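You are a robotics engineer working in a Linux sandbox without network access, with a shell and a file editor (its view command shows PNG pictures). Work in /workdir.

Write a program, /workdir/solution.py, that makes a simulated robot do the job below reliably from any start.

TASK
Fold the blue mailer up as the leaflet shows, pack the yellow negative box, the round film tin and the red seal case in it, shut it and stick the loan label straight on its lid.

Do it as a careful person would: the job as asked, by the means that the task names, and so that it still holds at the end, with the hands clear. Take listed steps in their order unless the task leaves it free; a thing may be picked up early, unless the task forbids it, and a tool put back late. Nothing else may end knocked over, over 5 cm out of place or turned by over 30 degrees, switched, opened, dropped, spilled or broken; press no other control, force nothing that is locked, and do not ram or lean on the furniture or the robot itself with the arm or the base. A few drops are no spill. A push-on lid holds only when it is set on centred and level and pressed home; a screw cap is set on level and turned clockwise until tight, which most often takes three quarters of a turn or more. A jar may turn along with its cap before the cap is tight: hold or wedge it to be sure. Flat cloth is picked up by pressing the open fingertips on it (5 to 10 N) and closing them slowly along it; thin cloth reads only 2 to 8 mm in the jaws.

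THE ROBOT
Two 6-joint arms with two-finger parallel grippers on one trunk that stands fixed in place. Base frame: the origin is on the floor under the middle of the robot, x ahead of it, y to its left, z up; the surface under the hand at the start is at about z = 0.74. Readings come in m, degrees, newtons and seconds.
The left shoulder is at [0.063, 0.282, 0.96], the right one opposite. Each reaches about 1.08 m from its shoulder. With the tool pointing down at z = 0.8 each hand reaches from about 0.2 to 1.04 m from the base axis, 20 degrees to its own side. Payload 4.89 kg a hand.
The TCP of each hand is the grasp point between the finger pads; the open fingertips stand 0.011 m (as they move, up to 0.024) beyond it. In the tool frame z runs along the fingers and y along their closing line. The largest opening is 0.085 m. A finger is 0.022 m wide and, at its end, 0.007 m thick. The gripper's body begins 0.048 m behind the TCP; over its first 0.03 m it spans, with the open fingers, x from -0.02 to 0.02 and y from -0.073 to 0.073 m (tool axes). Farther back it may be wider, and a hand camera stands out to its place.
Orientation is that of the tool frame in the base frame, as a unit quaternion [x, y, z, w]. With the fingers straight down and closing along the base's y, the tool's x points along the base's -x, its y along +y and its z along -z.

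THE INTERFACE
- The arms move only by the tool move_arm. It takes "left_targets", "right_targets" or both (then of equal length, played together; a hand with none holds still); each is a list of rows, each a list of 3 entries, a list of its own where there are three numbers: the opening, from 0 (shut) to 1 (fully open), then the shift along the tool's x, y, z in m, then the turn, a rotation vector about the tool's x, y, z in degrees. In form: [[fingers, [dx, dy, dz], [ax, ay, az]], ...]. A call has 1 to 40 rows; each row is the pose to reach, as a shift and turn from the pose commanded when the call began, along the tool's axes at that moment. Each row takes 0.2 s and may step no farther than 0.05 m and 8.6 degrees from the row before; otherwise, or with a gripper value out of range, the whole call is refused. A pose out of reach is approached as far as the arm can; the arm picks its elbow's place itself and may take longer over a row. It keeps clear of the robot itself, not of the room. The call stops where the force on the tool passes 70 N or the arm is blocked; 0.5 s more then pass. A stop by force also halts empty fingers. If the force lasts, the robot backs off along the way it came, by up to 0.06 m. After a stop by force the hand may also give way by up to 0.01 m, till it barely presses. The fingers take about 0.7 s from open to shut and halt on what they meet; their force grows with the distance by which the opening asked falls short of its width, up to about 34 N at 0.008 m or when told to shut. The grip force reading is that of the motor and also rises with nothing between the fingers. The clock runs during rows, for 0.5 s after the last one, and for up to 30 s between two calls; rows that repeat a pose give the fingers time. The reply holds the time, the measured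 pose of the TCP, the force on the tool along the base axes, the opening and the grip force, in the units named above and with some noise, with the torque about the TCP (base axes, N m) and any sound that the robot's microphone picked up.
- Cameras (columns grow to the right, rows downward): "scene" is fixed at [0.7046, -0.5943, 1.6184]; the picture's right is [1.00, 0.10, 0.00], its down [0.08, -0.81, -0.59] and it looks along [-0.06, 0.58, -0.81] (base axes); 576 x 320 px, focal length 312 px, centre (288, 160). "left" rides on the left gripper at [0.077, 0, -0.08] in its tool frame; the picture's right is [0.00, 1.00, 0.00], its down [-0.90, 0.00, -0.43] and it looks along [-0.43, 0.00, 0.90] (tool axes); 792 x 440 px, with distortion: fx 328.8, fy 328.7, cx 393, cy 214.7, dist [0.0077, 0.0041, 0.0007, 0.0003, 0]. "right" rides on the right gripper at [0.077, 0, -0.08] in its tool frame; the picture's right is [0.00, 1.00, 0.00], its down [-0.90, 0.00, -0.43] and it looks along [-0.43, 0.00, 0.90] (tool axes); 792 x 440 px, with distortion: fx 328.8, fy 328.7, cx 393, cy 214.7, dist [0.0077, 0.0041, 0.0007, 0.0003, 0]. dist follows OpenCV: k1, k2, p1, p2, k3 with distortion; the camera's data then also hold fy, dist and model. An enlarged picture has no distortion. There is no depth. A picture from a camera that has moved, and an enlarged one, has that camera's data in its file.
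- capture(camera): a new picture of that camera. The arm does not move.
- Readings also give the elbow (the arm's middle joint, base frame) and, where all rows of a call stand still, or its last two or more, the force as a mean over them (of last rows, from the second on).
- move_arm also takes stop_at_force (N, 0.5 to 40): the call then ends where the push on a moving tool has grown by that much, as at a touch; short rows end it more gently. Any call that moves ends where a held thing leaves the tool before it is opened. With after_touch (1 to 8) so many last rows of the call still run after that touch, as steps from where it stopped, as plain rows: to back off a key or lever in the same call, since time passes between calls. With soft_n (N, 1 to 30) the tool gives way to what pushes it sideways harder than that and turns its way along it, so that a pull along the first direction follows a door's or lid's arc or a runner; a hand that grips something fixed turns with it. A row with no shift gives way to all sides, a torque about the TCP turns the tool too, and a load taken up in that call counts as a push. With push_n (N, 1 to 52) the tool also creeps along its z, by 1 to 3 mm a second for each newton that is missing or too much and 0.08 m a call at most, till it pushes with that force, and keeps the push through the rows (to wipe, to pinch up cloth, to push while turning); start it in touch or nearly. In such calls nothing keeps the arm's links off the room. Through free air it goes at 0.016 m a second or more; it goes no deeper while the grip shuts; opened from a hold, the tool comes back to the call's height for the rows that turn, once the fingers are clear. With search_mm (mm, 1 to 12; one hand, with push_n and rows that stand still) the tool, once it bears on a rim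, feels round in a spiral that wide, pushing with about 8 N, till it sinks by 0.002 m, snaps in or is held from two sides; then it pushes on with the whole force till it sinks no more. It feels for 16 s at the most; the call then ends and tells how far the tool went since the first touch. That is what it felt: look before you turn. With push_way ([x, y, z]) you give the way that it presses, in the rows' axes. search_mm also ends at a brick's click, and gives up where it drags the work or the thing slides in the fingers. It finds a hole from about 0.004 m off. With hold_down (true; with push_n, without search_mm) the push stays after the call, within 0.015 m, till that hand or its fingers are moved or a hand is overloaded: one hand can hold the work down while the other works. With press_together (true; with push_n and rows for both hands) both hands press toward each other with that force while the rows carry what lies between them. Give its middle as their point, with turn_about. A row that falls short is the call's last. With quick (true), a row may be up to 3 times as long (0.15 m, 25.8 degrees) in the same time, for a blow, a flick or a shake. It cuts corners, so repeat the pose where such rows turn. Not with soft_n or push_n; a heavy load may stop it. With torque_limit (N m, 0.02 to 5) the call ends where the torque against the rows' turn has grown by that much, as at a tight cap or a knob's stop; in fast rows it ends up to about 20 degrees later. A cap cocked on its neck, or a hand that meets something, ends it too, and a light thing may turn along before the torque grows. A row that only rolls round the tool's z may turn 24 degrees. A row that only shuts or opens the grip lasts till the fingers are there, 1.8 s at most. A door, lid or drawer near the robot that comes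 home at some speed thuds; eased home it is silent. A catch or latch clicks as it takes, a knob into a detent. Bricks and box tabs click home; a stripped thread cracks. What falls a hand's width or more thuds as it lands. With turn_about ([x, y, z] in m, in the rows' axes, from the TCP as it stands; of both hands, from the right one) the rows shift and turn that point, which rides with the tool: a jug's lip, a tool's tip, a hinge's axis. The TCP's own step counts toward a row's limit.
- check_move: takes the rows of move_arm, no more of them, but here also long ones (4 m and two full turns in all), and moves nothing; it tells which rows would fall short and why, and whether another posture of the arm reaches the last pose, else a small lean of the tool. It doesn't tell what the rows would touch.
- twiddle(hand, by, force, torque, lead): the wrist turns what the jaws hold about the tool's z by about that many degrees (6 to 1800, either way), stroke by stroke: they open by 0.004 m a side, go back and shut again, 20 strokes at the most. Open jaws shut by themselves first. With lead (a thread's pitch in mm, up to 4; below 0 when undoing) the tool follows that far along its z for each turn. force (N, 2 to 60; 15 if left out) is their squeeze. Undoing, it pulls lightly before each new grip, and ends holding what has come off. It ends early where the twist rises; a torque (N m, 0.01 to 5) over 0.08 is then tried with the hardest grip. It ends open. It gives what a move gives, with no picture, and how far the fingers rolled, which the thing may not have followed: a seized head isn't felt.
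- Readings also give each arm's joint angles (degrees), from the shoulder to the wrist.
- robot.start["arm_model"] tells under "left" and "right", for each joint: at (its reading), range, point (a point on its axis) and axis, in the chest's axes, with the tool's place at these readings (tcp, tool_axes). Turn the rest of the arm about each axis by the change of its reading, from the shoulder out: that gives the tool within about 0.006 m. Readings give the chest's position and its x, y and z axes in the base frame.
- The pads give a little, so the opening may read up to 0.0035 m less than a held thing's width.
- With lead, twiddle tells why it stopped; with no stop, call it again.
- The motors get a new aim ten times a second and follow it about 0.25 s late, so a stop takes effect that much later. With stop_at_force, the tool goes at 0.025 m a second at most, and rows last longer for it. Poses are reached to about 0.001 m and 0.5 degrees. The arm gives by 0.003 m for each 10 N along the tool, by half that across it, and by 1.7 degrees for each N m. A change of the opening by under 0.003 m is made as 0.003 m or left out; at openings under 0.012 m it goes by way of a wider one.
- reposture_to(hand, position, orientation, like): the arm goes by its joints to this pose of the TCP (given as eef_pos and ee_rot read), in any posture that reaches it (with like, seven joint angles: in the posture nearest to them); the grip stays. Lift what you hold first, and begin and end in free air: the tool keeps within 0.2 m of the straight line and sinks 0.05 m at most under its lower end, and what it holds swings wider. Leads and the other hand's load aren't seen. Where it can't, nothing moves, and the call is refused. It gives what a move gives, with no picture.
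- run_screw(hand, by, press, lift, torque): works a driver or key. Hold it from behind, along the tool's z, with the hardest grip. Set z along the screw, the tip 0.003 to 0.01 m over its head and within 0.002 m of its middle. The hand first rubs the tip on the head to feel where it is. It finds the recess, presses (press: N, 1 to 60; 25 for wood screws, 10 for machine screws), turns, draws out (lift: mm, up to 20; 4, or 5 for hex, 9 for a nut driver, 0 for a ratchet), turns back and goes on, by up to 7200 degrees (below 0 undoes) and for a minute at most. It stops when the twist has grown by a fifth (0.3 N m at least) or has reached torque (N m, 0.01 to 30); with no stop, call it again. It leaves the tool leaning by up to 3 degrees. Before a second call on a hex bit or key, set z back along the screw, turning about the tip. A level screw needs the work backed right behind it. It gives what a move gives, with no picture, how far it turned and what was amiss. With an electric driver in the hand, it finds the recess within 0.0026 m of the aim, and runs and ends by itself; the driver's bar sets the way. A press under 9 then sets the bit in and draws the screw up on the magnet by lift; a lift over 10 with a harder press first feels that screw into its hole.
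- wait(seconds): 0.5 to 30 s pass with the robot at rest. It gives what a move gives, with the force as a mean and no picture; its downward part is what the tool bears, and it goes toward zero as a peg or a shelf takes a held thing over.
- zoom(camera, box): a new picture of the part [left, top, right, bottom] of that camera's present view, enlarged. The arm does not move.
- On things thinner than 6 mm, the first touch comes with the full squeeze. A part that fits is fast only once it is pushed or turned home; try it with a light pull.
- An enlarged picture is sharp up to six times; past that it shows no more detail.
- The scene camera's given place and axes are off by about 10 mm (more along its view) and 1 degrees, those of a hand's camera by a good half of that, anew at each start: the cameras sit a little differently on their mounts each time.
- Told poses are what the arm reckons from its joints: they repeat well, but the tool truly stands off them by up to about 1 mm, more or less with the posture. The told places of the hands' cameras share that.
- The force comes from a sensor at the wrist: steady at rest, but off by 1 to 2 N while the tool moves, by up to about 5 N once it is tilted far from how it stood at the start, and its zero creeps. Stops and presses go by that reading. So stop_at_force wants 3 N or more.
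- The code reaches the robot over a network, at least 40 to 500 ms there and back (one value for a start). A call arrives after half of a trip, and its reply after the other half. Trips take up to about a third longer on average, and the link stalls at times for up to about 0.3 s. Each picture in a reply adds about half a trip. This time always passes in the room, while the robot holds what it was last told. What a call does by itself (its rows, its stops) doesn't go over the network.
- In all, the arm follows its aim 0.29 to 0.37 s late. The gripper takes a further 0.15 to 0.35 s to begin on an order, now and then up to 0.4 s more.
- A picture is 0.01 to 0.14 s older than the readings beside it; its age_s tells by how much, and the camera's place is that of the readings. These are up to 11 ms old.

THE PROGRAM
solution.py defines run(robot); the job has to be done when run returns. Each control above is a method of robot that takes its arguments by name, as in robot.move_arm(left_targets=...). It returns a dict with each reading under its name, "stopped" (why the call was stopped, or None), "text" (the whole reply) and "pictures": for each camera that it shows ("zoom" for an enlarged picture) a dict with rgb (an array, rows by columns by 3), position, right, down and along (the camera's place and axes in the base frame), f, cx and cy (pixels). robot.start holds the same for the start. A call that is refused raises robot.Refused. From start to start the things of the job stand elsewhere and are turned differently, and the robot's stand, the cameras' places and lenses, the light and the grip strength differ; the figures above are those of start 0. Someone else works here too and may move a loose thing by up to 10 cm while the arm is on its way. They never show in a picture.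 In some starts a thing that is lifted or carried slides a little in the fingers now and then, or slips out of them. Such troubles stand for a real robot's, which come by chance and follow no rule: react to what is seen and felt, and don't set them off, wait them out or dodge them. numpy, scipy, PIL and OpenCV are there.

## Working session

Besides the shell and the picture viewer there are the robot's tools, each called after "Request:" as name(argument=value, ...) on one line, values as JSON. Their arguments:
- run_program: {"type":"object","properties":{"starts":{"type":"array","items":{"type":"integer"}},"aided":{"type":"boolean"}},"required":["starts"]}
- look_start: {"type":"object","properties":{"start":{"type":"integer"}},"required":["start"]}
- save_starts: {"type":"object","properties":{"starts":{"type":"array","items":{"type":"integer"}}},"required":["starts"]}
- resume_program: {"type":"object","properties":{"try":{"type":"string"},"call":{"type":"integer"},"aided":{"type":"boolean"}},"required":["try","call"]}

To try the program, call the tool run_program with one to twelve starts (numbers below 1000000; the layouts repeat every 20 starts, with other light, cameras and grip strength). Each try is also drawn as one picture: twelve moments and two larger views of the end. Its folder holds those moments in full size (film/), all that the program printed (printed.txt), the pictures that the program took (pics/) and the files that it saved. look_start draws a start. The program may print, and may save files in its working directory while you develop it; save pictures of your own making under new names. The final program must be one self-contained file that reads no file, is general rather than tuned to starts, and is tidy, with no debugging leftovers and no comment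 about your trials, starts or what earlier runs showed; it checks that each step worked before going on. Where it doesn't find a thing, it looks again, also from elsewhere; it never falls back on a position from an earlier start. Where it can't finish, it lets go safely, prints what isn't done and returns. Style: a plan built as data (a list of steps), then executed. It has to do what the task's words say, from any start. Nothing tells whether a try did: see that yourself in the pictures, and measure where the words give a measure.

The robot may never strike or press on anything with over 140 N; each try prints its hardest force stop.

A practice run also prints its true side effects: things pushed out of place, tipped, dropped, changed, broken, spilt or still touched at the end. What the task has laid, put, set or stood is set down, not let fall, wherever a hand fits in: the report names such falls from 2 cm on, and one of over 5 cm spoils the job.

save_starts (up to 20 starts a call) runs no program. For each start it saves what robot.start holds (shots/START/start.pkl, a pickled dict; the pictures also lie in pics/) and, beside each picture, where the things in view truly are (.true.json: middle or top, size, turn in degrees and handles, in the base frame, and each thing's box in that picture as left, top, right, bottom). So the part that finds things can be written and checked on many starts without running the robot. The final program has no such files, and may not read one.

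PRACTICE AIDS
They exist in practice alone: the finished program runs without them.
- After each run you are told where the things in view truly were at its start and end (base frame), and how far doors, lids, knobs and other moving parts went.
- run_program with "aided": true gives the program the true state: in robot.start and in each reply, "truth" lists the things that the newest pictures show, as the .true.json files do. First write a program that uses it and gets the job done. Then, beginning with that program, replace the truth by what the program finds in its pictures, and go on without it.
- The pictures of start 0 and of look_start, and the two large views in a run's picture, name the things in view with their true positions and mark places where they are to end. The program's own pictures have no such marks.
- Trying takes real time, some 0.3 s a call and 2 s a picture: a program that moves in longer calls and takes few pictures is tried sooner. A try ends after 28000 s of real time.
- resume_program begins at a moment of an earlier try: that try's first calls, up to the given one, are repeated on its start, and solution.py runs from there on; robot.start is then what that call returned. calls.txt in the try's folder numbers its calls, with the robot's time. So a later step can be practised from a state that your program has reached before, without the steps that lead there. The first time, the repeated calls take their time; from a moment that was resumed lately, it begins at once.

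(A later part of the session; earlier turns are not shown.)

```bash
cd /workdir; cat src/5_steps.py
```

```text
# ------------------------------------------------------------------------------------------------ folding the walls

BESIDE = tip_at((-40, -210, 160), DOWN)
GENTLE = 35
SQUARE = {'front': 86, 'back': 86}


def catch_edge(work, pose, out, level=None):
    """Brings a finger, just off the table, against a panel's free edge. `pose` is where that should be and `out` points
    away from the edge. The height is felt on the table, or at the pose `level`. Gives the pose at the touch."""
    near = shifted(pose, 8 * out)
    probe = level or near
    work.glide([shifted(probe, 40 * UP), shifted(probe, 6 * UP)], step=25)
    height = work.feel(-12 * UP).p[2] - probe.p[2] + .5
    if level:
        work.go([shifted(level, 20 * UP), shifted(near, 20 * UP), shifted(near, 6 * UP)], step=25)
    work.go(shifted(near, height * UP), step=3, settle=1)
    return work.feel(-18 * out, step=1)


def pry(work, name, pose, out, edge, preload, level=None):
    """Lifts a flat panel's edge by friction till it stays up, and gets the fingertip below it; gives the pose there."""
    if work.bend(name) > 20:
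        work.glide([shifted(pose, 8 * out + 90 * UP), shifted(pose, 8 * out + 5 * UP)], step=25)
        return pose
    pose = catch_edge(work, pose, out, level)
    if work.bend(name) < 8:
        work.go([shifted(pose, edge(angle, preload)) for angle in (0, 0, 2, 4, *range(6, 40, 3))], step=3, settle=1)
        work.glide([shifted(pose, edge(39) + 14 * out), shifted(pose, 8 * out + 25 * UP), shifted(pose, 8 * out + .5 * UP)], step=15)
        pose = shifted(work.feel(-22 * out, step=1.5), 2 * out)
    return pose


def nearer_side(job):
    return 'L' if job.mailer.frame()(vec(300, 0, 0))[1] > 20 else 'R'


def raise_lid(work):
    """Stands the flap up, pinches it and swings the lid and the back wall up by it."""
    y, out, R = -40, vec(1, 0, 0), lean(0, 4, 270)
    bends = {name: work.bend(name) for name in ('back', 'lid', 'flap')}

    def edge(angle, preload=0):
        return spot('flap', (300 - preload, y, 0), {'flap': angle})[0] - vec(300, y, 0)

    def pinching(back, g=0., lid=0):
        R = lean(180, max(0, back - 60) * .55, 270)
        return tip_at(spot('lid', (244, y, BOARD / 2), {'back': back, 'lid': lid})[0] - 26 * R[:, 2], R, g)
    if sum(bends.values()) < 40:
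        pose = pry(work, 'flap', pad_at((300, y, 0), R, 1., out), out, edge, 7)
        work.go([shifted(pose, edge(angle) - vec(3 * (angle < 70), 0, 10 + .4 * max(0, angle - 45)))
                 for angle in (12, 18, 24, 30, 37, 45, 55, 65, 75, 82, 90)], step=6)
        work.go([shifted(pinching(0, g), (BOARD / 2 - FULL_OPENING / 2 * g) * out) for g in (.8, .6, .4, .2)], step=5)
        start = 0
    else:
        start, around = bends['back'], pinching(bends['back'], 1., bends['lid'])
        work.glide([shifted(around, 80 * UP), around], step=20)
    work.go(pinching(start), step=5, settle=4)
    if work.rig.width(work.hand) < 1.5:
        raise Hitch('the flap is not between the fingers')
    work.go([pinching(back) for back in (10, 20, 35, 50, 65, 80, 95, 105, 115) if back > start], step=12, settle=1, carrying=True)
    work.go([pinching(back) for back in (100, 85, 70, 55)], step=20)
    work.go(pinching(55, .7), settle=3)
    work.glide([shifted(pinching(55, .7), 50 * UP), tip_at((215, y, 230), lean(0, 0, 225))])


def fold_back(job):
    """Card springs back, so the wall is pressed far past upright."""
    work = Work(job, nearer_side(job))
    work.hold(against((-40, 0, BOARD), lean(170, 32, 90)))
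    if work.bend('back') < 35:
        raise_lid(work)
    else:
        work.glide([tip_at((130, -240, 270), DOWN), tip_at((240, -200, 250), DOWN)])
    work.glide([tip_at((240, -50, 230), DOWN), tip_at((235, -50, 150), DOWN)])
    work.go([pushing('back', 61.5 + r, -55, lean(0, by), {'back': angle}) for angle, r, by in (
        (55, 185, 5), (75, 175, 15), (90, 160, 25), (97, 120, 30), (102, 80, 30), (105, 52, 30), (115, 50, 30), (130, 48, 30),
        (140, 48, 25), (150, 50, 25), (160, 52, 25), (168, 52, 25))], step=10, settle=1, limit=GENTLE)
    work.dwell(7 + 4 * job.tries)
    work.go([pushing('back', 110, -40, lean(0, 30), {'back': angle}) for angle in (140, 120, 100)]
            + [tip_at((130, -100, 80), lean(0, 15))], step=12)
    work.glide([tip_at((150, -230, 130), DOWN), tip_at((20, -240, 200), DOWN)])
    work.release()


def fold_front(job):
    work = Work(job)
    y, out = -32, vec(-1, 0, 0)

    def edge(angle, preload=0):
        return spot('front', (-124.3 + preload, y, 0), {'front': angle})[0] - vec(-124.3, y, 0)

    def pressing(angle, y=-75, by=25):
        return pushing('front', -113, y, lean(215, by, 200), {'front': angle})
    work.hold(against((27, -10, BOARD), lean(108, 30, 165)))
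    work.go([BESIDE, tip_at((-100, -110, 110), DOWN)])
    pose = pry(work, 'front', against((-124.3, y, 0), DOWN, out), out, edge, 11, against((-52, -80, BOARD), DOWN))
    work.go([shifted(pose, edge(angle) - 4 * out - 10 * UP) for angle in (12, 18, 24, 30, 37, 45, 55, 65)], step=6)
    work.go([pressing(80, -45, 10), pressing(100, -60, 20)] + [pressing(angle) for angle in (120, 135, 148, 158, 167)],
            step=8, settle=1, limit=GENTLE)
    work.dwell(5 + 4 * job.tries)
    work.go([pressing(angle) for angle in (150, 130, 110, 90, 70)], step=12)
    work.glide([tip_at((-110, -120, 100), DOWN), BESIDE])
    work.release()


def fold_ears(side, job):
    work = Work(job, side)

    def front_ear(angle):
        return pushing('Rfront ear', -80, -150, DOWN, {**SQUARE, 'Rfront ear': angle})
    work.hold(ON_FLOOR)
    work.go(BESIDE)
    if work.bend('front ear') < EAR_IN:
        work.glide([shifted(front_ear(-50), 70 * UP), front_ear(-50)], step=25)
        work.go([front_ear(angle) for angle in (-15, 15, 45, 70, 90, 110, 130, 145, 160, 175)], step=10, settle=1, limit=GENTLE)
        work.dwell(3 * job.tries)
        work.go([front_ear(angle) for angle in (150, 120, 90, 60)] + [shifted(front_ear(60), 70 * UP)], step=15)
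    if work.bend('back ear') < EAR_IN:
        under_wing = lean(282, 44)
        sweep = [pushing('Rback ear', 86, -150, lean(*tilt), {**SQUARE, 'Rback ear': angle}) for angle, *tilt in (
            (0, 282, 44), (25, 282, 44), (50, 255, 35, 190), (70, 225, 26, 205), (90, 215, 24, 200), (110, 208, 25, 195),
            (130, 200, 26, 190), (145, 195, 28, 190), (160, 195, 30, 190), (175, 195, 30, 190))]
        work.glide([tip_at(point, under_wing) for point in ((40, -200, 130), (120, -166, 110), (120, -163, 75))], step=25)
        work.go([tip_at((120, -150, 26), under_wing)] + sweep, step=10, settle=1, limit=GENTLE)
        work.dwell(3 * job.tries)
        work.go([sweep[7], sweep[5], sweep[3], shifted(sweep[3], vec(-20, -40, 70))], step=15)
    work.glide(BESIDE)
    work.release()


def square_walls(job):
    """Folding the ears tips the front and back walls outward; the side walls only close over them if they stand."""
    work = Work(job, nearer_side(job))

    def front(angle):
        return pushing('front', -115, -50, DOWN, {'front': angle})

    def back(angle, r, by):
        return pushing('back', 61.5 + r, -55, lean(0, by), {'back': angle})
    work.hold(ON_FLOOR)
    if work.bend('front') < UPRIGHT + 1:
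        work.glide([BESIDE, shifted(front(60), 70 * UP), front(60)], step=30)
        work.go([front(85), front(96 + 2 * job.tries)], step=6, settle=1, limit=12)
        work.go([front(60), shifted(front(60), 70 * UP), BESIDE], step=20)
    if work.bend('back') < UPRIGHT + 1 or work.bend('lid') < -6:
        work.glide([tip_at((40, -245, 220), DOWN), tip_at((230, -220, 220), DOWN), tip_at((235, -55, 200), DOWN), back(50, 185, 5)])
        work.go([back(60, 175, 10), back(72, 160, 20), back(82, 140, 25), back(88, 120, 25), back(97 + 2 * job.tries, 110, 25)],
                step=8, settle=1, limit=14)
        work.glide([back(70, 110, 25), tip_at((170, -240, 150), DOWN), tip_at((20, -245, 180), DOWN)], step=30)
    work.release()


def roll_side(side, job):
    """Stands the outer wall up, rolls the inner one over the ears, and presses its tabs into the floor's slots."""
    work = Work(job, side)
    rig, out, rest = work.rig, vec(0, -1, 0), vec(0, -240, 0)

    def edge(outer, inner, preload=0):
        return spot('Rinner', rest - preload * out, {'Router': outer, 'Rtop': inner / 2, 'Rinner': inner / 2})[0] - rest

    def rolling(outer, inner, g, x, by):
        point, normal = spot('Rinner', (x, -220, 0), {'Router': outer, 'Rtop': .3 * inner, 'Rinner': .7 * inner})
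        return one_against(point, lean(180, by), normal, g, -out)

    def astride(g, z):
        return tip_at((15, -111 + FULL_OPENING / 2 * max(g, .14), z), lean(180, 35), g)
    work.hold(ON_FLOOR)
    work.go(BESIDE._replace(g=1.))
    if work.bend('outer') + work.bend('top') + work.bend('inner') < 14:
        pose = catch_edge(work, pad_at(rest, lean(270, 4), 1., out), out)
        work.go([shifted(pose, edge(0, angle, 7 + job.tries)) for angle in (0, 0, 2, 4, 6, 9, 12, *range(15, 66, 5))], step=3, settle=1)
        work.glide([shifted(pose, edge(0, 65) + 20 * out), shifted(pose, 80 * UP)], step=20)
    under = tip_at(rest + 10 * out, DOWN)
    work.glide([shifted(under, 3 * out + 90 * UP), shifted(under, 3 * out + 90 * UP), shifted(under, 3 * out + 6 * UP)], step=20)
    work.go([shifted(under, edge(*angles) - 20 * UP) for angles in ((0, 26), (0, 30), (2, 42), (6, 52), (12, 55), (20, 55), (30, 55))]
            + [rolling(*stage) for stage in ((45, 55, 0, 4, 8), (60, 55, 0, 9, 16), (75, 55, .35, 14, 26), (90, 55, .7, 15, 35),
                                             (90, 80, .7, 15, 35), (90, 100, .7, 15, 35), (90, 120, .7, 15, 35))], step=8, settle=1)
    work.release()
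    for g, z in ((.55, 44), (.45, 36), (.35, 30), (.25, 26), (.16, 24), (.115, 20)):
        work.go(astride(g, z), step=5, settle=2)
    rig.clicked = False
    for z in range(13, -10, -3):
        if not rig.clicked:
            work.go(astride(.115, z), step=2, settle=1)
    work.go(astride(.115, 13))
    work.go(astride(.115, 13)._replace(g=.3), settle=3)
    work.glide([shifted(astride(.115, 13), 90 * UP, .3), BESIDE], step=25)
    if rig.clicked:
        job.finished.add(side + 'tabs')


EAR_IN = 72
UPRIGHT = 83.5

# ----------------------------------------------------------------------------------------------------------- packing

# `spot` is where a thing is set down; from there it is slid along to `end`, where the hand has no room.
Item = namedtuple('Item', 'name look packed_look width height spot end')
ITEMS = (Item('yellow negative box', YELLOW_BOX, YELLOW_BOX, 48, 17, (1.5, -30), -66),
         Item('round film tin', TIN, TIN_STICKER, 56, 17, (24, 30), 63),
         Item('red seal case', RED_CASE, RED_CASE, 46, 16, (-8, 2), None))
GRIP = lean(180, 20)
CARRY = 88


def packed(job, item):
    """Where the thing lies in the mailer, as (x, y, yaw) in the mailer's frame, or None."""
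    frame, far_end = job.mailer.frame(), item.spot[1] > 20
    found = locate([job.views[far_end]], item.packed_look, frame(vec(0, 50 * far_end, BOARD + item.height)), 90 - 40 * far_end)
    if found:
        x, y, _ = frame.local(found.origin)
        if abs(x) < 45 and abs(y) < 85:
            return vec(x, y, wrap(found.yaw - frame.yaw, 180))
    return None


def pick(job, item):
    """Takes the thing across its width and lifts it; gives the poses at which it was gripped and to which it was lifted."""
    rig = job.rig
    found = job.search('left', lambda views, *where: locate(views, item.look, *where), TABLE + 5 + item.height, job.tray)
    bearing = job.tray.yaw if item.look is TIN else found.yaw
    for _ in range(3):
        place = Frame(*found.origin[:2], wrap(bearing + 50, 180) - 50, TABLE + 5)
        grip = place(against((0, 0, 2.5), GRIP, g=item.width / FULL_OPENING))._replace(g=(item.width + 16) / FULL_OPENING)
        rig.glide({'left': shifted(grip, CARRY * UP)})
        found, before = locate([job.view('left', holding=True)], item.look, found.origin, 130), found
        if not found:
            raise Hitch(f'the {item.name} is out of sight')
        if np.linalg.norm(found.origin - before.origin) < 6:
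            break
        bearing = bearing if item.look is TIN else found.yaw
    rig.go({'left': shifted(grip, 30 * UP)}, step=20)
    rig.go({'left': grip}, step=5, limit=10)
    rig.fingers('left', (item.width - 9) / FULL_OPENING)
    if abs(rig.width('left') - item.width) > 4:
        raise Hitch(f'the {item.name} is not gripped right')
    rig.rise('left', CARRY, step=15, carrying=True)
    return rig.aim['left']


def set_down(rig, item, drop):
    """Lowers what the left hand holds till it rests, about `drop` further down; gives how much higher than that it was."""
    start = rig.aim['left'].p[2]
    rig.go({'left': shifted(rig.aim['left'], -min(15, drop) * UP)}, step=10, carrying=True)
    return rig.feel('left', -(drop - 5) * UP, step=4, force=4.5, carrying=True).p[2] - (start - drop)


def let_go(rig, item):
    rig.go({'left': shifted(rig.aim['left'], .5 * UP, (item.width + 7) / FULL_OPENING)}, settle=3)
    rig.rise('left', CARRY, step=15)


def pack(item, job):
    rig, frame = job.rig, job.mailer.frame()
    lifted = pick(job, item)
    over = frame(against((*item.spot, BOARD + 2.5 + CARRY), GRIP, g=item.width / FULL_OPENING))._replace(g=lifted.g)
    aside = shifted(over, frame.R @ vec(-20, 250 - item.spot[1], 0))
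    try:
        rig.glide({'left': [aside, over]}, step=25, carrying=True)
        job.mailer, fit = track([job.view('right')], job.mailer, {})
        frame = job.mailer.frame()
        goal = frame(vec(*item.spot, BOARD + item.height + CARRY))
        held = locate([job.view('left', holding=True)], item.packed_look, goal, 30)
        if not held or np.linalg.norm(held.origin - goal) > 14:
            raise Hitch(f'the {item.name} has slipped, or the mailer has been moved')
        rig.glide({'left': shifted(rig.aim['left'], goal - held.origin)}, carrying=True)
        if set_down(rig, item, CARRY) > 8 + 12 * (job.tries > 1):
            raise Hitch(f'the {item.name} does not reach the floor')
    except Hitch:
        if abs(rig.width('left') - item.width) < 4:
            rig.go({'left': [over, aside, lifted]}, step=20)
            set_down(rig, item, CARRY)
            let_go(rig, item)
        raise
    let_go(rig, item)
    rig.glide({'left': shifted(aside, 60 * UP)})


def slide(item, job):
    """Pushes the thing to its end of the mailer with the shut fingers."""
    work = Work(job, 'L')
    x, y, _ = packed(job, item)
    way = np.sign(item.end)

    def behind(middle, z):
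        return against((x, way * (item.width / 2 + 10) - middle, z), GRIP)
    start, end = y - 6 * way, item.end
    work.glide([tip_at((-20, -200, 160), GRIP), behind(start, 100)])
    work.go(behind(start, 30), step=20)
    work.go(behind(start, 7), step=5, limit=8)
    work.go([behind(end, 7), behind(end, 7), behind(end - 5 * way, 7)], step=6)
    work.glide([behind(end - 5 * way, 100), tip_at((-20, -200, 160), GRIP)], step=25)


# ---------------------------------------------------------------------------------------------------------- shutting

ON_RIM = tip_at((10, 114, RIM + 2), lean(90, 18, 90))


def fold_wing(side, job):
    """The lid's own crease is the weaker one, so the helper holds the lid by its flap and bears down on it."""
    work = Work(job, side)
    bends = {name: work.bend(name) for name in ('back', 'lid', 'flap')}
    R = lean(180, np.clip(sum(bends.values()) - 90, 0, 35), 90) @ turn_y(-20)
    pinch = tip_at(spot('flap', (276, 35, BOARD / 2), bends)[0], R)

    def off(distance):
        return shifted(pinch, -distance * R[:, 2], .6)

    def wing(angle, toward):
        return pushing('Rwing', 195, -139, lean(toward, 30), {**bends, 'Rwing': angle})
    work.glide(tip_at((0, -235, 200), DOWN), [shifted(off(80), vec(0, 80, 0)), off(70)])
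    job.confirm(work.hand)
    work.glide(helper=off(0), step=20)
    work.go(helper=pinch, settle=4)
    if work.rig.width(work.helper) < 1.5:
        raise Hitch('the flap is not between the fingers')
    work.rig.bear(work.helper, 20)
    work.glide([shifted(wing(-25, 300), vec(0, -50, 0)), wing(-25, 300)], step=25)
    work.go([wing(*stage) for stage in ((0, 300), (15, 300), (30, 300), (45, 295), (60, 285), (75, 270), (90, 250), (105, 230),
                                        (120, 215), (135, 205), (150, 195), (165, 190), (178, 190))], step=10, settle=1, limit=20)
    work.dwell(2 * job.tries)
    work.glide([wing(150, 195), wing(120, 215), wing(90, 250), wing(65, 270), tip_at((0, -235, 200), DOWN)], step=20)
    work.go(helper=pinch)
    work.go(helper=off(0), settle=3)
    work.glide(helper=[off(70), shifted(off(80), vec(0, 100, 0))], step=25)


def fold_flap(job):
    """Presses down on the flap's edge till its crease gives, and then on its face."""
    work = Work(job)
    back, lid, flap = (work.bend(name) for name in ('back', 'lid', 'flap'))

    def edge(angle):
        return against(spot('flap', (300, 30, BOARD / 2), {'back': back, 'lid': lid, 'flap': angle})[0] + 1.5 * UP, DOWN)
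    work.hold(ON_RIM, 30, (-30, 60, 80))
    work.glide([shifted(edge(flap), vec(-40, -100, 40)), shifted(edge(flap), 20 * UP), shifted(edge(flap), 5 * UP)], step=25)
    sweep = [edge(angle) for angle in np.linspace(flap, 80, 7)[1:]] + [
        pushing('flap', 244 + reach, 30, lean(200, by), {'back': back, 'lid': lid + more, 'flap': angle})
        for more, angle, reach, by in ((0, 92, 45, 5), (7, 102, 35, 10), (17, 110, 30, 15), (32, 114, 28, 20), (42, 116, 28, 24))]
    work.go(sweep, step=7, settle=1, limit=20)
    work.dwell(2 + 3 * job.tries)
    work.go(sweep[-2:3:-1], step=15)
    work.glide([shifted(sweep[4], 50 * UP), shifted(sweep[4], vec(-40, -120, 60))], step=25)
    work.release()


def shut_lid(job):
    """With one finger on the flap and one on the lid, steers the flap in behind the front wall; then presses the lid home."""
    work = Work(job)
    start = work.bend('lid')

    def steering(lid, flap, reach, opening=37):
        bends = {'back': 89, 'lid': lid, 'flap': flap}
        point, (fold, normal) = spot('flap', (244 + reach, 0, 0), bends)[0], spot('lid', (244, 0, 0), bends)
        by = max(-10, lid - 91 + math.degrees(math.asin(min(1, (fold - point) @ normal / opening))))
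        return pad_at(point, lean(180, by, 270), opening / FULL_OPENING, vec(-1, 0, 0))

    def pressing(lid, by, opening):
        return pad_at(spot('lid', (212, 0, 0), {'back': 89, 'lid': lid})[0], lean(180, by, 270), opening / FULL_OPENING, vec(1, 0, 0))
    work.hold(ON_RIM, 25, (-30, 60, 80))
    if start < 65:
        first = steering(start, work.bend('flap') - 4, 32)
        work.glide([shifted(first, vec(0, -100, 50)), shifted(first, 20 * UP), first], step=25)
        work.go([steering(max(lid, start), *rest) for lid, *rest in (
            (0, 95, 31), (5, 108, 30), (18, 110, 30), (30, 110, 30), (45, 110, 30), (58, 112, 29), (66, 112, 28), (72, 112, 26))],
            step=8, settle=1, limit=20)
        work.go([pressing(73, 22, 45), pressing(75, 10, 55)], step=5, settle=1, limit=20)
    else:
        work.glide(shifted(pressing(start, 0, 60), 40 * UP))
    work.go([pressing(80, 0, 60), pressing(86, -5, 60), pressing(95 + job.tries, -5, 60)], step=5, settle=2, limit=20)
    work.rig.rise(work.hand, 80)
    work.release()


# --------------------------------------------------------------------------------------------------------- labelling

LABEL_SPOT = vec(2, -18, RIM)
CORNER = vec(-28, -52, 0)
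BOND = -15.3  # from here on the label sticks to its backing


def holding_label(skew, offset, by, g=0.):
    """The fingers at the label's corner, `by` off the vertical; `skew` swings the hand about the pads' normal."""
    R = lean(180, by, 270)
    return tip_at(CORNER + vec(*offset) - 11 * sin(abs(skew)) * R[:, 2], R @ turn_y(skew), g)


def peel(job):
    """Takes the label by a corner and rolls it up off its backing, which takes far less force than pulling.

    Gives `holding_label` with the skew that was used.
    """
    rig = job.rig
    label = job.feeder = job.search('right', locate_label, FEEDER_TOP, job.feeder)
    lid = Frame(*job.mailer.frame()(LABEL_SPOT)[:2], job.mailer['yaw'], TABLE + RIM)
    stages = ((label, (-50, 0, 80), 40), (label, (-46, 0, 3), 55), (label, (10, 0, 20), 10), (label, (10, 0, 90), 55),
              (lid, (25, 28, 85), 58), (lid, (-10, 0, 10), 58), (lid, (-50, 0, 20), 55))
    skew = next((skew for skew in (0, 25, -15, 35, -25, 45)
                 if rig.reaches('right', [frame(holding_label(skew, *stage)) for frame, *stage in stages])), None)
    if skew is None:
        raise Hitch('the label is out of reach')
    holding = partial(holding_label, skew)
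    rig.glide({'right': label(holding((-50, 0, 80), 40, .35))})
    again = locate([job.view('right', holding=True)], LABEL, label.origin, 40)
    if not again or np.linalg.norm(again.origin - label.origin) > 8:
        raise Hitch('the label has been moved')
    rig.glide({'right': label(holding((-42, 0, 3), 55, .35))}, step=25)
    rig.go({'right': label(holding((0, 0, 3), 55, .35))}, step=5, limit=8)
    rig.go({'right': label(holding((0, 0, 3), 55))}, settle=4)
    rig.go({'right': [label(holding((BOND - CORNER[0] - r * cos(angle), 0, r * sin(angle)), 90 - angle))
                      for angle, r in ((40, 12.5), (60, 12.5), (80, 12.5), (80, 24))]}, step=3, limit=10)
    rig.go({'right': label(holding((10, 0, 45), 40))}, step=5, limit=10)
    rig.glide({'right': label(holding((10, 0, 90), 55))}, step=10)
    return holding


def label_on_lid(job, views):
    """How far the label lies off its place on the lid, as (x, y, yaw) in the mailer's frame, or None."""
    frame = job.mailer.frame()
    found = locate(views, LABEL, frame(LABEL_SPOT), 60)
    return found and vec(*(frame.local(found.origin) - LABEL_SPOT)[:2], wrap(found.yaw - frame.yaw, 180))


def lay_label(job):
    """The label slides on the lid till it is pressed, so it is lined up by sight and only then tacked down."""
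    rig = job.rig
    holding = peel(job)
    aside = rig.aim['right']
    for _ in range(3):
        rig.glide({'right': aside, 'left': job.mailer.frame()(looking(LABEL_SPOT, 300, 90, 25))}, step=20)
        job.mailer, _ = track([job.view('left')], job.mailer, {})
        frame = job.mailer.frame()
        carrier = Frame(*frame(LABEL_SPOT)[:2], frame.yaw, TABLE + RIM)
        rig.glide({'right': carrier(holding((25, 28, 85), 58))}, step=20)
        if job.in_place('left'):
            break
    rig.glide({'right': [carrier(holding(*stage)) for stage in (((12, 14, 45), 58), ((3, 4, 20), 58), ((0, 0, 10), 55))]}, step=6)
    for _ in range(4):
        error = label_on_lid(job, [job.view('left')])
        if error is None or (np.linalg.norm(error[:2]) < 3.5 and abs(error[2]) < 1):
            break
        middle = frame(LABEL_SPOT + vec(*error[:2], 0))
        origin = frame(LABEL_SPOT) + turn_z(-error[2]) @ (carrier.origin - middle)
        rig.go({'right': carrier(holding(22 * UP, 58))}, step=6)
        carrier = Frame(*origin[:2], carrier.yaw - error[2], TABLE + RIM)
        rig.glide({'right': [carrier(holding(z * UP, by)) for z, by in ((22, 58), (10, 55))]}, step=6)
    for x, y in ((13, 35), (23, -5)):
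        tack = frame(against(LABEL_SPOT + vec(x, y, 0), lean(90, 25, 90)))
        rig.glide({'left': [shifted(tack, 35 * UP), shifted(tack, 8 * UP)]}, step=25)
        rig.feel('left', -18 * UP, force=8)
        if y > 0:
            rig.rise('left', 25)
    rig.bear('left', 10)
    rig.go({'right': carrier(holding(11 * UP, 55, .14))}, settle=3)
    rig.go({'right': [carrier(holding(offset, 55, .14)) for offset in ((-8, 0, 12), (-26, 0, 14), (-50, 0, 20))]}, step=5)
    rig.rise('left', 80)
    rig.glide({'right': carrier(holding((-50, -110, 130), 30))})


def press_label(job):
    """Dabs the label down from its middle outward; strokes would drag the mailer along."""
    work = Work(job)
    error = label_on_lid(job, job.views)
    label = Frame(*(LABEL_SPOT[:2] + error[:2]), error[2], RIM)
    spots = sorted(((x, y) for x in np.linspace(-35, 35, 5) for y in np.linspace(-52, 52, 9)), key=lambda at: math.hypot(*at))
    middle = label(tip_at((0, 0, 0), DOWN))
    work.glide([shifted(middle, 70 * UP), shifted(middle, 8 * UP)], step=25)
    level = work.feel(-16 * UP).p[2] - middle.p[2]
    work.go([label(tip_at((*at, level + z), DOWN)) for at in spots for z in (12, 12, -4, -4, -4, 12)], step=40)
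    work.rig.rise(work.hand, 80, step=25)
    job.finished.add('pressed')
```

```bash
cd /workdir; cat dev/show.py dev/off.py; for d in runs/048*; do echo == $d; cut -c1-260 $d/log.txt | sed -n '/^\[5\]/,$p' | head -40; done
```

```text
"""show.py RUN_START from to : plays in the mailer frame"""
exec(open('/workdir/dev/off.py').read())
L=load(sys.argv[1]); a,b=int(sys.argv[2]),int(sys.argv[3])
for e in L:
    if e['kind']=='play' and a<=e['n'][1]<=b:
        F=Frame(*e['mailer'][0]); t=e['text']
        g=lambda k:re.search(k+r'[^\[\d-]*(\[[^\]]*\]|[-\d.]+)',t)
        out=f"{e['n'][1]} t={g('clock').group(1)} "
        for h in e['paths']:
            A=F.local(Pose(*e['paths'][h][-1])); M=F.local(Pose(*e['measured'][h]))
            tip=lambda P:P.p+P.R[:,2]*tip_length(P.g)
            f=np.array(json.loads(g(h+'_wrist_force').group(1)))@F.R
            out+=f"| {h[0]} aim {tip(A)} g{A.g*85:.0f} off {M.p-A.p} F {f} w {1000*float(g(h+'_width').group(1)):.1f} "
        print(out, (e['why'] or '')[:25], [l for l in t.splitlines() if 'heard' in l] or '')
import sys, glob, json, pickle, time
exec(''.join(open(f).read() for f in sorted(glob.glob('/workdir/src/[1-6]_*.py'))))
np.set_printoptions(precision=1,suppress=True,linewidth=200)
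def load(d): return pickle.load(open(glob.glob(f'/workdir/runs/{d}*')[0]+'/log.pkl','rb'))
M6={'left': vec(4.3, 0.6, 0.8, 0.1, 0.6, 0.1), 'right': vec( -6.5,  -0.2, -18.1,   0.6,   0.3,   0.3)}
def pv(run,name,opening=1,holding=False,mounts=M6):
    f=glob.glob(f'/workdir/runs/{run}*/pics/{name}*.png')[0]; p=json.load(open(f[:-4]+'.json')); p['rgb']=cv2.imread(f)[...,::-1]
    hand='left' if 'left' in f else 'right'
    return View(hand,p,opening,mounts[hand],holding)
def lv(e):
    p=dict(e['pic']); p['rgb']=cv2.imdecode(e['jpg'],1); v=View(e['hand'],p,e['opening'],e['mount'],*e['a'],**e['k']); v.n=e['n']; v.truth=e['truth']; return v
def overlay(view,solids,marks=()):
    im=np.ascontiguousarray(np.uint8(view.rgb)[...,::-1])
    for prism,R,t in solids:
        px=np.int32(view.project(prism.corners[:prism.sides]@R.T+t)*8); cv2.polylines(im,[px],True,(0,255,255),1,cv2.LINE_AA,3)
    return im
def fr(f): return f and (f.origin.round(1).tolist(),round(float(f.yaw),1))
== runs/048_start100
[5] call 158 t=377 stand the front and back walls upright
  track [172, 173] fit 0.94 1.9s x=547 y=-18 yaw=-1 front=92 back=91 lid=0
[6] call 173 t=420 roll the left wall in
  track [183, 184] fit 0.71 1.1s x=545 y=-39 yaw=-1 Lwing=-5(0!) Rwing=-5(0!)
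    call 210  [] {'left': [-2, 5, 36]} [10.5]
    call 211  [] {'left': [-2, 5, 41]} [9.9]
    call 213  [] {'left': [2, 3, 45]} [9.9]
  track [218, 219] fit 0.74 2.1s x=542 y=-38 yaw=-2 flap=36(25!) Louter=90 Ltop=94 Linner=86 Lwing=-1 Rwing=-0
[7] call 219 t=515 roll the right wall in
    call 241  [] {'right': [-3, 8, 37]} [21.3]
    call 242  [] {'right': [-5, 8, 45]} [21.3]
    call 243  [] {'right': [-5, 7, 51]} [21.3]
    call 244  [] {'right': [-5, 7, 53]} [21.3]
    call 245  [] {'right': [-2, 0, 34]} [13.2]
    call 246  [] {'right': [-3, 1, 43]} [12.9]
    call 247  [] {'right': [-6, 1, 51]} [12.9]
    call 248  [] {'right': [-4, 1, 58]} [12.9]
  track [253, 254] fit 0.64 1.9s x=541 y=-38 yaw=-1 flap=37(25!) Router=90 Rtop=72 Rinner=92(108!)
    call 270  ['heard: click, click'] {'right': [0, 2, 10]} [9.6]
  track [275, 276] fit 0.63 1.9s x=542 y=-37 yaw=-1 flap=38(25!) Rtop=42(80!) Rinner=98
    call 297  [] {'right': [-2, 1, 37]} [9.6]
    call 298  [] {'right': [-2, 1, 44]} [9.6]
    call 299  [] {'right': [-2, 1, 52]} [9.6]
  track [304, 305] fit 0.66 1.5s x=541 y=-37 yaw=-1 flap=37(25!) Rtop=42(94!) Rinner=98(86!)
    call 326  [] {'right': [-2, 0, 39]} [10.5]
    call 327  [] {'right': [-2, 1, 45]} [10.5]
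    call 328  [] {'right': [-1, 0, 53]} [10.5]
  track [333, 334] fit 0.63 2.3s x=541 y=-36 yaw=-0 flap=37(25!) Rtop=49(94!) Rinner=98(86!)
  >> (call 334) Not done: roll the right wall in; pack the yellow negative box; slide the yellow negative box to its end; pack the round film tin; slide the round film tin to its end; pack the red seal case; fold the right wing in; fold the left wing in; fold 
end call 334 t=752 cpu=43
== runs/048_start103
[5] call 125 t=322 stand the front and back walls upright
  track [139, 140] fit 0.91 1.5s x=584 y=53 yaw=-1 front=92 back=92 lid=1
[6] call 140 t=366 roll the left wall in
  track [150, 151] fit 0.92 4.6s x=526 y=31 yaw=-4 front=86
    call 156  [] {'right': [-8, -3, 32]} [0.0]
    call 177  [] {'left': [-3, 2, 35]} [10.9]
    call 178  [] {'left': [-3, 2, 43]} [10.9]
    call 179  [] {'left': [-3, 2, 50]} [10.9]
    call 180  [] {'left': [-2, 2, 58]} [10.9]
  track [185, 186] fit 0.09 7.9s x=521(445!) y=193(152!) yaw=-9(-30!) front=91 back=-58 Louter=82(52!) Ltop=88(38!) Linner=92(77!) Lwing=3 Rfront ear=90(71!)
Traceback (most recent call last):
  File "solution.py", line 1572, in run
    _run(R)
    ~~~~^^^
  File "solution.py", line 1464, in run
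    done = carry_out(job, step, PLAN[k + 1:])
  File "solution.py", line 1548, in carry_out
    return _carry(job, step, later)
  File "solution.py", line 1455, in carry_out
    job.look(step.expected)
    ~~~~~~~~^^^^^^^^^^^^^^^
  File "solution.py", line 736, in look
    self.mailer, fit = track(self.views, before, expected)
                       ~~~~~^^^^^^^^^^^^^^^^^^^^^^^^^^^^^^
  File "solution.py", line 1520, in track
    m, fit = _track(views, before, expected, *a, **k)
             ~~~~~~^^^^^^^^^^^^^^^^^^^^^^^^^^^^^^^^^^
  File "solution.py", line 615, in track
    mailer, fit = max((mailer, fit), *(settle(start, (30, 20, 12, 8, 4, 2)) for start in (before.changed(expected), before)),
                  ~~~^^^^^^^^^^^^^^^^^^^^^^^^^^^^^^^^^^^^^^^^^^^^^^^^^^^^^^^^^^^^^^^^^^^^^^^^^^^^^^^^^^^^^^^^^^^^^^^^^^^^^^^^
  File "solution.py", line 615, in <genexpr>
    mailer, fit = max((mailer, fit), *(settle(start, (30, 20, 12, 8, 4, 2)) for start in (before.changed(expected), before)),
                                       ~~~~~~^^^^^^^^^^^^^^^^^^^^^^^^^^^^^^
  File "solution.py", line 610, in settle
    return polish(mailer, (6, 3, 2.5))
  File "solution.py", line 595, in polish
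    values, fit = fit_edges(views, colours, lambda trial: mailer.changed(dict(zip(keys, trial))).solids(),
                  ~~~~~~~~~^^^^^^^^^^^^^^^^^^^^^^^^^^^^^^^^^^^^^^^^^^^^^^^^^^^^^^^^^^^^^^^^^^^^^^^^^^^^^^^
== runs/048_start109
[5] call 302 t=650 stand the front and back walls upright
  track [316, 317] fit 0.90 1.3s x=594 y=-40 yaw=-9 front=92 back=92 lid=2
[6] call 317 t=693 roll the left wall in
    call 345  [] {'left': [-5, 2, 36]} [9.6]
    call 346  [] {'left': [-5, 2, 42]} [9.6]
    call 348  [] {'left': [-3, 1, 50]} [9.6]
  track [353, 354] fit 0.89 2.2s x=593 y=-40 yaw=-10 back=88 Louter=92 Ltop=42(93!) Linner=98(86!) Lwing=4
    call 375  [] {'left': [-5, 1, 36]} [10.8]
    call 376  [] {'left': [-5, 1, 43]} [10.8]
    call 377  [] {'left': [-5, 2, 50]} [10.8]
  track [382, 383] fit 0.90 1.6s x=593 y=-39 yaw=-10 Ltop=41(93!) Linner=96(86!)
    call 404  [] {'left': [-2, -2, 35]} [9.6]
    call 405  [] {'left': [-5, -1, 43]} [9.6]
    call 406  [] {'left': [-5, 0, 50]} [9.9]
  track [411, 412] fit 0.86 1.7s x=593 y=-40 yaw=-10 Ltop=27(94!) Linner=106(86!)
    call 433  [] {'left': [-1, -1, 36]} [10.5]
    call 434  [] {'left': [-1, -2, 40]} [10.5]
    call 435  [] {'left': [-4, -1, 47]} [10.5]
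  track [440, 441] fit 0.88 2.1s x=593 y=-40 yaw=-11 Louter=94(90!) Ltop=24(94!) Linner=118(86!)
  >> (call 441) Not done: roll the left wall in; roll the right wall in; pack the yellow negative box; slide the yellow negative box to its end; pack the round film tin; slide the round film tin to its end; pack the red seal case; fold the right wing in; fold 
end call 441 t=946 cpu=62
== runs/048_start114
[5] call 204 t=610 stand the front and back walls upright
  track [218, 219] fit 0.91 1.9s x=581 y=-110 yaw=-11 front=92 back=92 lid=0
[6] call 219 t=660 roll the left wall in
    call 245  [] {'left': [-2, 5, 33]} [10.6]
    call 246  [] {'left': [-2, 6, 37]} [10.6]
    call 247  [] {'left': [-5, 8, 44]} [10.6]
    call 248  [] {'left': [-5, 8, 48]} [10.6]
  track [253, 254] fit 0.10 8.0s x=541(498!) y=8(35!) yaw=-46(-39!) back=-32(85!) Lback ear=86 Louter=58(53!) Ltop=81(36!) Linner=94(78!) Rfront ear=95(60!)
  track [256, 257] fit 0.09 8.9s x=504(498!) y=36 yaw=-43(-39!) front=105(92!) lid=-6 flap=22 Louter=62(53!) Ltop=-41(36!) Linner=96(78!) Lwing=5 Rfront ear=95(60!) Rback ear=83(88!) Router=-6(-1!)
  >> (call 257) Gave up: the mailer is not to be made out
  >> (call 257) Not done: roll the left wall in; roll the right wall in; pack the yellow negative box; slide the yellow negative box to its end; pack the round film tin; slide the round film tin to its end; pack the red seal case; fold the right wing in; fold 
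end call 257 t=764 cpu=54
```

```bash
cd /workdir; cat dev/walls.py | sed -n '1,200p'; ls runs | tr '\n' ' '
```

```text
def hold(rig, B, h, X, Y, R, N=30, g=0, above=45):
    rig.go(**{h: B([against((X, Y, above), R, g=g), against((X, Y, 9), R, g=g)])}, free=True)
    rig.touch(h, -14*UP); rig.bear(h, N)
def release(rig, h, up=25):
    rig.by(h, (up+13)*UP, step=12, free=True)
def drag(robot, rig, B, to):
    spots = {'left': (vec(90, 135, 3), lean(90, 15)), 'right': (vec(90, -135, 3), lean(-90, 15))}
    rig.go(**{h: B([against(p+80*UP, R), against(p+7*UP, R)]) for h, (p, R) in spots.items()}, free=True)
    at = {}
    for h in HANDS:
        rig.touch(h, -14*UP); at[h] = B.local(rig.measured(h))
    rig.go(**{h: B(shifted(at[h], -3.5*UP)) for h in HANDS}, settle=1); print('drag F', rig.force('left'), rig.force('right'))
    way = [Frame(*(B.o+(to.o-B.o)*t)[:2], B.yaw+(to.yaw-B.yaw)*t) for t in np.linspace(0, 1, 9)[1:]]
    rig.go(**{h: [F(shifted(at[h], -3.5*UP)) for F in way] for h in HANDS}, step=10, settle=1); print('drag F', rig.force('left'), rig.force('right'))
    rig.go(**{h: to(shifted(at[h], 60*UP)) for h in HANDS}, free=True)

def pry(robot, rig, B, h, at_edge, out, path, gap=8):
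    """at_edge: pose with the finger on the table against the free edge; out: its outward normal; path: offsets from there"""
    rig.go(**{h: B([shifted(at_edge, out*gap+40*UP), shifted(at_edge, out*gap+6*UP)])}, free=True)
    t = rig.touch(h, -11*UP); z = B.local(rig.measured(h)).p[2]
    rig.by(h, 0.5*UP+(rig.measured(h).p-rig.cmd[h].p), settle=1); f0 = rig.force(h)
    t2 = rig.touch(h, B.R@-out*(gap+8), step=1)
    at = B.local(rig.measured(h)); print('pry', t, t2, 'z', round(z-at_edge.p[2], 1), 'edge err', at.p-at_edge.p, 'F', B.R.T@(rig.force(h)-f0))
    for part in path:
        rig.go(**{h: B([shifted(at, d) for d in part])}, step=3); print('   ', B.R.T@(rig.force(h)-f0), end='')
    print()
    return at
def back_wall(robot, rig, B):
    hold(rig, B, 'left', -40, 0, lean(170, 32, 90))
    print('hold', rig.force('left'))
    Y = -40; R = lean(0, 4, 270); out = vec(1, 0, 0); edge = vec(300, Y, 0); off = (0, 42.6*np.sign(R[0, 1]))
    def arc(pre=0, **A): return spot('flap', 300-pre, Y, **A)[0]-edge
    at = pry(robot, rig, B, 'right', tip_at(edge, R, 1, off), out, [[arc(7, flap=t) for t in ts] for ts in ((0,), (2, 4, 6), (9, 12, 15), (18, 21, 24, 27), (30, 33, 36, 39))])
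    state(robot, 'pried')
    rig.go(right=B([shifted(at, arc(flap=39)+[14, 0, 0]), shifted(at, vec(8, 0, 25)), shifted(at, vec(8, 0, 0.5))]), free=True)
    state(robot, 'rest')
    rig.touch('right', B.R@-out*20, step=1.5); print('edge', B.local(rig.measured('right')).p-at.p)
    for ts in ((12, 18, 24), (30, 37, 45), (55, 65, 75), (82, 90)):
        rig.go(right=B([shifted(at, arc(flap=t)-[3*(t < 70), 0, 10+max(0, t-45)*.4]) for t in ts]), step=6); print(ts, B.R.T@rig.force('right'), end='')
        state(robot, '')
    def holding(th, by, g=0, pull=0):
        P, _ = spot('lid', 244+pull, Y, 1.5, back=th); R = lean(180, by, 270)
        return tip_at(P-26*R[:, 2], R, g)
    rig.go(right=B([shifted(holding(0, 0, g), vec(1.5-42.5*g, 0, 0)) for g in (.8, .6, .4, .2)]+[holding(0, 0)]), step=5, settle=4)
    print('pinch', rig.width('right'), rig.last['right_grasp_force'], B.R.T@rig.force('right')); state(robot, ''); zoomat(robot, B.o+[100, 0, 50])
    for th in (10, 20, 35, 50, 65, 80, 95, 105, 115):
        rig.go(right=B(holding(th, max(0, th-60)*.55)), step=12); print(th, B.R.T@rig.force('right'), end=''); state(robot, '')
    zoomat(robot, B.o+[0, 0, 100])
    rig.go(right=B([holding(th, max(0, th-60)*.55) for th in (100, 85, 70, 55)]), step=20)
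    rig.go(right=B(holding(55, 0, .7)), settle=3); rig.by('right', 50*UP, free=True)
    state(robot, 'rest')
    rig.go(right=B([tip_at((215, Y, 230), lean(0, 0, 225)), tip_at((225, Y, 220), DOWN), tip_at((215, Y, 150), DOWN)]))
    for th, r, by in ((60, 185, 5), (75, 175, 15), (90, 160, 25), (97, 120, 30), (102, 80, 30), (105, 52, 30), (115, 50, 30), (130, 48, 30), (140, 48, 25), (150, 50, 25), (160, 52, 25), (170, 52, 25)):
        rig.go(right=B(push('back', 61.5+r, Y-15, lean(0, by), back=th)), step=10, settle=1)
        print(th, B.R.T@rig.force('right'), end=' '); state(robot, '')
        
    rig.go(right=B([push('back', 110, Y, lean(0, 30), back=th) for th in (140, 120, 100)]+[tip_at((130, -100, 80), lean(0, 15)), tip_at((150, -220, 120), DOWN)]), step=10)
    state(robot, 'back done')

MIR = np.diag([1., -1, 1])
def mirror(a, s):
    """poses are written for the right hand at work; s = 1 mirrors them for the left"""
    if isinstance(a, list): return [mirror(b, s) for b in a]
    if s < 0: return a
    return Pose(MIR@a.p, MIR@a.R@MIR, a.g) if isinstance(a, Pose) else MIR@a
def front_wall(robot, rig, B):
    hold(rig, B, 'left', 27, -10, lean(108, 30, 165), above=80)
    Y = -32; R = DOWN; out = vec(-1, 0, 0); edge = vec(-124.3, Y, 0)
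    def arc(pre=0, **A): return spot('front', -124.3+pre, Y, **A)[0]-edge
    rig.go(right=B([tip_at((0, -220, 150), DOWN), tip_at((-140, -100, 100), DOWN)]))
    at = pry(robot, rig, B, 'right', against(edge, R, out), out, [[arc(7, front=t) for t in ts] for ts in ((0,), (2, 4, 6), (9, 12, 15), (18, 21, 24, 27), (30, 33, 36, 39))])
    state(robot, 'pried')
    rig.go(right=B([shifted(at, arc(front=39)+14*out), shifted(at, 8*out+25*UP), shifted(at, 8*out+.5*UP)]), free=True)
    state(robot, 'rest')
    rig.touch('right', B.R@-out*20, step=1.5); print('edge', B.local(rig.measured('right')).p-at.p)
    for ts in ((12, 18, 24), (30, 37, 45), (55, 65)):
        rig.go(right=B([shifted(at, arc(front=t)-3*out-10*UP) for t in ts]), step=6); print(ts, B.R.T@rig.force('right'), end='')
        state(robot, '')
    for th, Y, by in ((80, -45, 10), (100, -60, 20), (120, -75, 25), (135, -75, 25), (148, -75, 25), (158, -75, 25), (168, -75, 25)):
        rig.go(right=B(push('front', -113, Y, lean(215, by, 200), front=th)), step=8, settle=1)
        print(th, B.R.T@rig.force('right'), end=' '); state(robot, '')
    zoomat(robot, B.o+[0, 0, 50])
    rig.go(right=B([push('front', -113, Y, lean(215, 25, 200), front=th) for th in (150, 130, 110, 90, 70)]+[tip_at((-110, -120, 100), DOWN)]), step=10)
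    release(rig, 'left', 80)
    state(robot, 'front done')
def ears(robot, rig, B, s):
    h, o, n = ('right', 'left', 'R') if s < 0 else ('left', 'right', 'L')
    M = lambda a: B(mirror(a, s))
    p = mirror(against((-8, 55, 3), lean(90, 20, 90)), s)
    rig.go(**{o: B(shifted(p, 120*UP)), h: M(tip_at((-100, -170, 110), DOWN))})
    hold(rig, B, o, -8, -55*s, p.R, above=80)
    W = dict(front=86, back=86)
    R = DOWN; P = lambda a: push('Rfear', -80, -104.7-45, R, Rfear=a, **W)
    rig.go(**{h: M([shifted(P(-45), 70*UP), P(-45)])}, free=True)
    for a in ((-15, 15, 45), (70, 90), (110, 130), (145,), (160,), (175,)):
        rig.go(**{h: M([P(x) for x in a])}, step=10); print(a, B.R.T@rig.force(h), end=' '); state(robot, '', h)
    rig.go(**{h: M([P(150), P(120), P(90), P(60), shifted(P(60), 70*UP)])}, step=15)
    state(robot, 'front ear')
    K = ((-40, 290, 36, 285), (-15, 285, 36, 280), (15, 268, 35, 265), (45, 240, 30, 215), (70, 225, 26, 205), (90, 215, 24, 200), (110, 208, 25, 195), (130, 200, 26, 190), (145, 195, 28, 190), (160, 195, 30, 190), (175, 195, 30, 190))
    K = [push('Rbear', 86, -104.7-45, lean(*k[1:]), Rbear=k[0], **W) for k in K]
    rig.go(**{h: M([shifted(K[0], (-60, -60, 60)), shifted(K[0], (0, -50, 20)), K[0]])}, free=True)
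    for k in K[1:]:
        rig.go(**{h: M(k)}, step=10); print(B.R.T@rig.force(h), end=' '); state(robot, '', h)
    rig.go(**{h: M([K[8], K[6], K[4], shifted(K[4], (-20, -40, 70))])}, step=15)
    state(robot, 'back ear', h); state(robot, 'back ear'); zoomat(robot, B.o+[0, 0, 50])
def finger(pt, R, n, g, way):
    """the finger that lies toward `way` touches pt"""
    side = np.sign(R[:, 1]@way); C = corners(g); C = C[np.sign(C[:, 1]+1e-6*side) == side]-[0, side*(42.5*g+2.25), 0]
    return tip_at(pt+n*(C@R.T@-n).max(), R, g, (0, side*(42.5*g+2.25)))
def side_wall(robot, rig, B, s):
    h = 'right' if s < 0 else 'left'; M = lambda a: mirror(a, s); out = vec(0, -1, 0); edge = vec(0, -240, 0)
    R = lean(270, 4, 180)
    def arc(t, f, pre=0): return spot('Rinner', 0, -240+pre, Router=t, Rtop=f/2, Rinner=f/2)[0]-edge
    e = tip_at(edge, R, 1, (0, -42.6))
    rig.go(**{h: B(M(shifted(e, (0, 0, 100))))})
    at = pry(robot, rig, B, h, M(e), M(out), [[M(arc(0, t, 7)) for t in ts] for ts in ((0,), (2, 4, 6), (9, 12, 15), (20, 25, 30), (35, 40, 45), (50, 55, 60, 65))])
    state(robot, 'pried', h); at = M(at)
    rig.go(**{h: B(M([shifted(at, arc(0, 65)+20*out), shifted(at, 70*UP)]))}, free=True)
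    state(robot, 'rest', h)
    e = tip_at(edge+10*out, DOWN)
    rig.go(**{h: B(M([shifted(e, 3*out+70*UP), shifted(e, 3*out+6*UP)]))}, free=True)
    for ts in (((0, 22), (0, 30), (2, 42)), ((6, 52), (12, 55)), ((20, 55), (30, 55))):
        rig.go(**{h: B(M([shifted(e, arc(*t)-20*UP) for t in ts]))}, step=8); print(ts, B.R.T@rig.force(h), end='')
        state(robot, '', h)
    def at(t, f, g, X, by):
        P, n = spot('Rinner', X, -220, Router=t, Rtop=f*.3, Rinner=f*.7); return finger(P, lean(180, by, 180), n, g, -out)
    R = lean(180, 35, 180); low = lambda g, z: tip_at((15, -111+42.5*max(g, .14), z), R, g)
    rig.go(**{h: B(M([at(*a) for a in ((45, 55, 0, 4, 8), (60, 55, 0, 9, 16), (75, 55, .35, 14, 26), (90, 55, .7, 15, 35), (90, 80, .7, 15, 35), (90, 100, .7, 15, 35), (90, 120, .7, 15, 35))]))}, step=8, settle=1)
    print(B.R.T@rig.force(h), end=''); B = true_frame(state(robot, 'rolled', h))
    o = 'left' if s < 0 else 'right'; release(rig, o, 90); rig.go(**{o: B(M(Pose(vec(-20, 70, 100), lean(90, 35, 100), 1.)))})
    for g, z in ((.55, 44), (.45, 36), (.35, 30), (.25, 26), (.16, 24), (.115, 20)):
        rig.go(**{h: B(M(low(g, z)))}, step=5, settle=2); print(g, round(rig.width(h), 1), rig.last[h+'_grasp_force'], B.R.T@rig.force(h))
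    for z in (14, 9, 6, 3, 0, -3, -6):
        rig.go(**{h: B(M(low(g, z)))}, step=2, settle=1); print(z, round(rig.width(h), 1), B.R.T@rig.force(h), B.local(tip_of(rig.measured(h))), 'click' in rig.last['text'], end=''); state(robot, '', 'left' if s < 0 else 'right')
        if 'click' in rig.last['text']: break
    rig.go(**{h: B(M(low(.115, 13)))}); rig.go(**{h: B(M(low(.115, 13)._replace(g=.3)))}, settle=3); rig.by(h, 100*UP, free=True)
    state(robot, 'done', h)
def upright(robot, rig, B, s):
    h = 'right' if s < 0 else 'left'; M = lambda a: B(mirror(a, s))
    P = lambda th: push('front', -115, -50, DOWN, front=th)
    rig.go(**{h: M([tip_at((-110, -150, 130), DOWN), shifted(P(60), 70*UP), P(60)])}, free=True)
    for th in (85, 90, 95, 99):
        rig.go(**{h: M(P(th))}, step=6, settle=1); print(th, B.R.T@rig.force(h), end=''); state(robot, '')
    rig.go(**{h: M([P(60), shifted(P(60), 70*UP)])}, step=15); state(robot, 'front up')
    Y = -55
    rig.go(**{h: M([tip_at((-60, -220, 130), DOWN), tip_at((200, -220, 200), DOWN), tip_at((230, Y, 220), DOWN), tip_at((215, Y, 150), DOWN)])}, free=True); state(robot, 'behind')
    for th, r, by in ((60, 175, 10), (72, 160, 20), (82, 140, 25), (88, 120, 25), (94, 110, 25), (99, 110, 25)):
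        rig.go(**{h: M(push('back', 61.5+r, Y, lean(0, by), back=th))}, step=8, settle=1); print(th, B.R.T@rig.force(h), end=''); state(robot, '')
    rig.go(**{h: M([push('back', 171.5, Y, lean(0, 25), back=70), tip_at((170, -220, 150), DOWN), tip_at((0, -220, 130), DOWN)])}, step=25); state(robot, 'back up')
002_start0 003_start0 004_start6 005_start6 006_start6 007_start6 008_start6 009_start19 010_start6 011_start6 012_start6 013_start6 014_start6 015_start6 016_start6 017_start6 018_start6 019_start6 020_start6 021_start6 022_start6 023_start6 024_start6 025_start6 026_start6 027_start6 028_start6 029_start6 030_start6 031_start6 032_start6 033_start6 034_start6 035_start6 036_start6 037_start6 038_start6 039_start6 040_start6 041_start0 041_start1 041_start2 041_start3 041_start4 041_start5 041_start6 041_start7 041_start8 041_start9 042_start19 043_start6 044_start6 045_start6 046_start12 046_start14 046_start15 047_start12 047_start15 047_start6 048_start100 048_start103 048_start109 048_start114 
```

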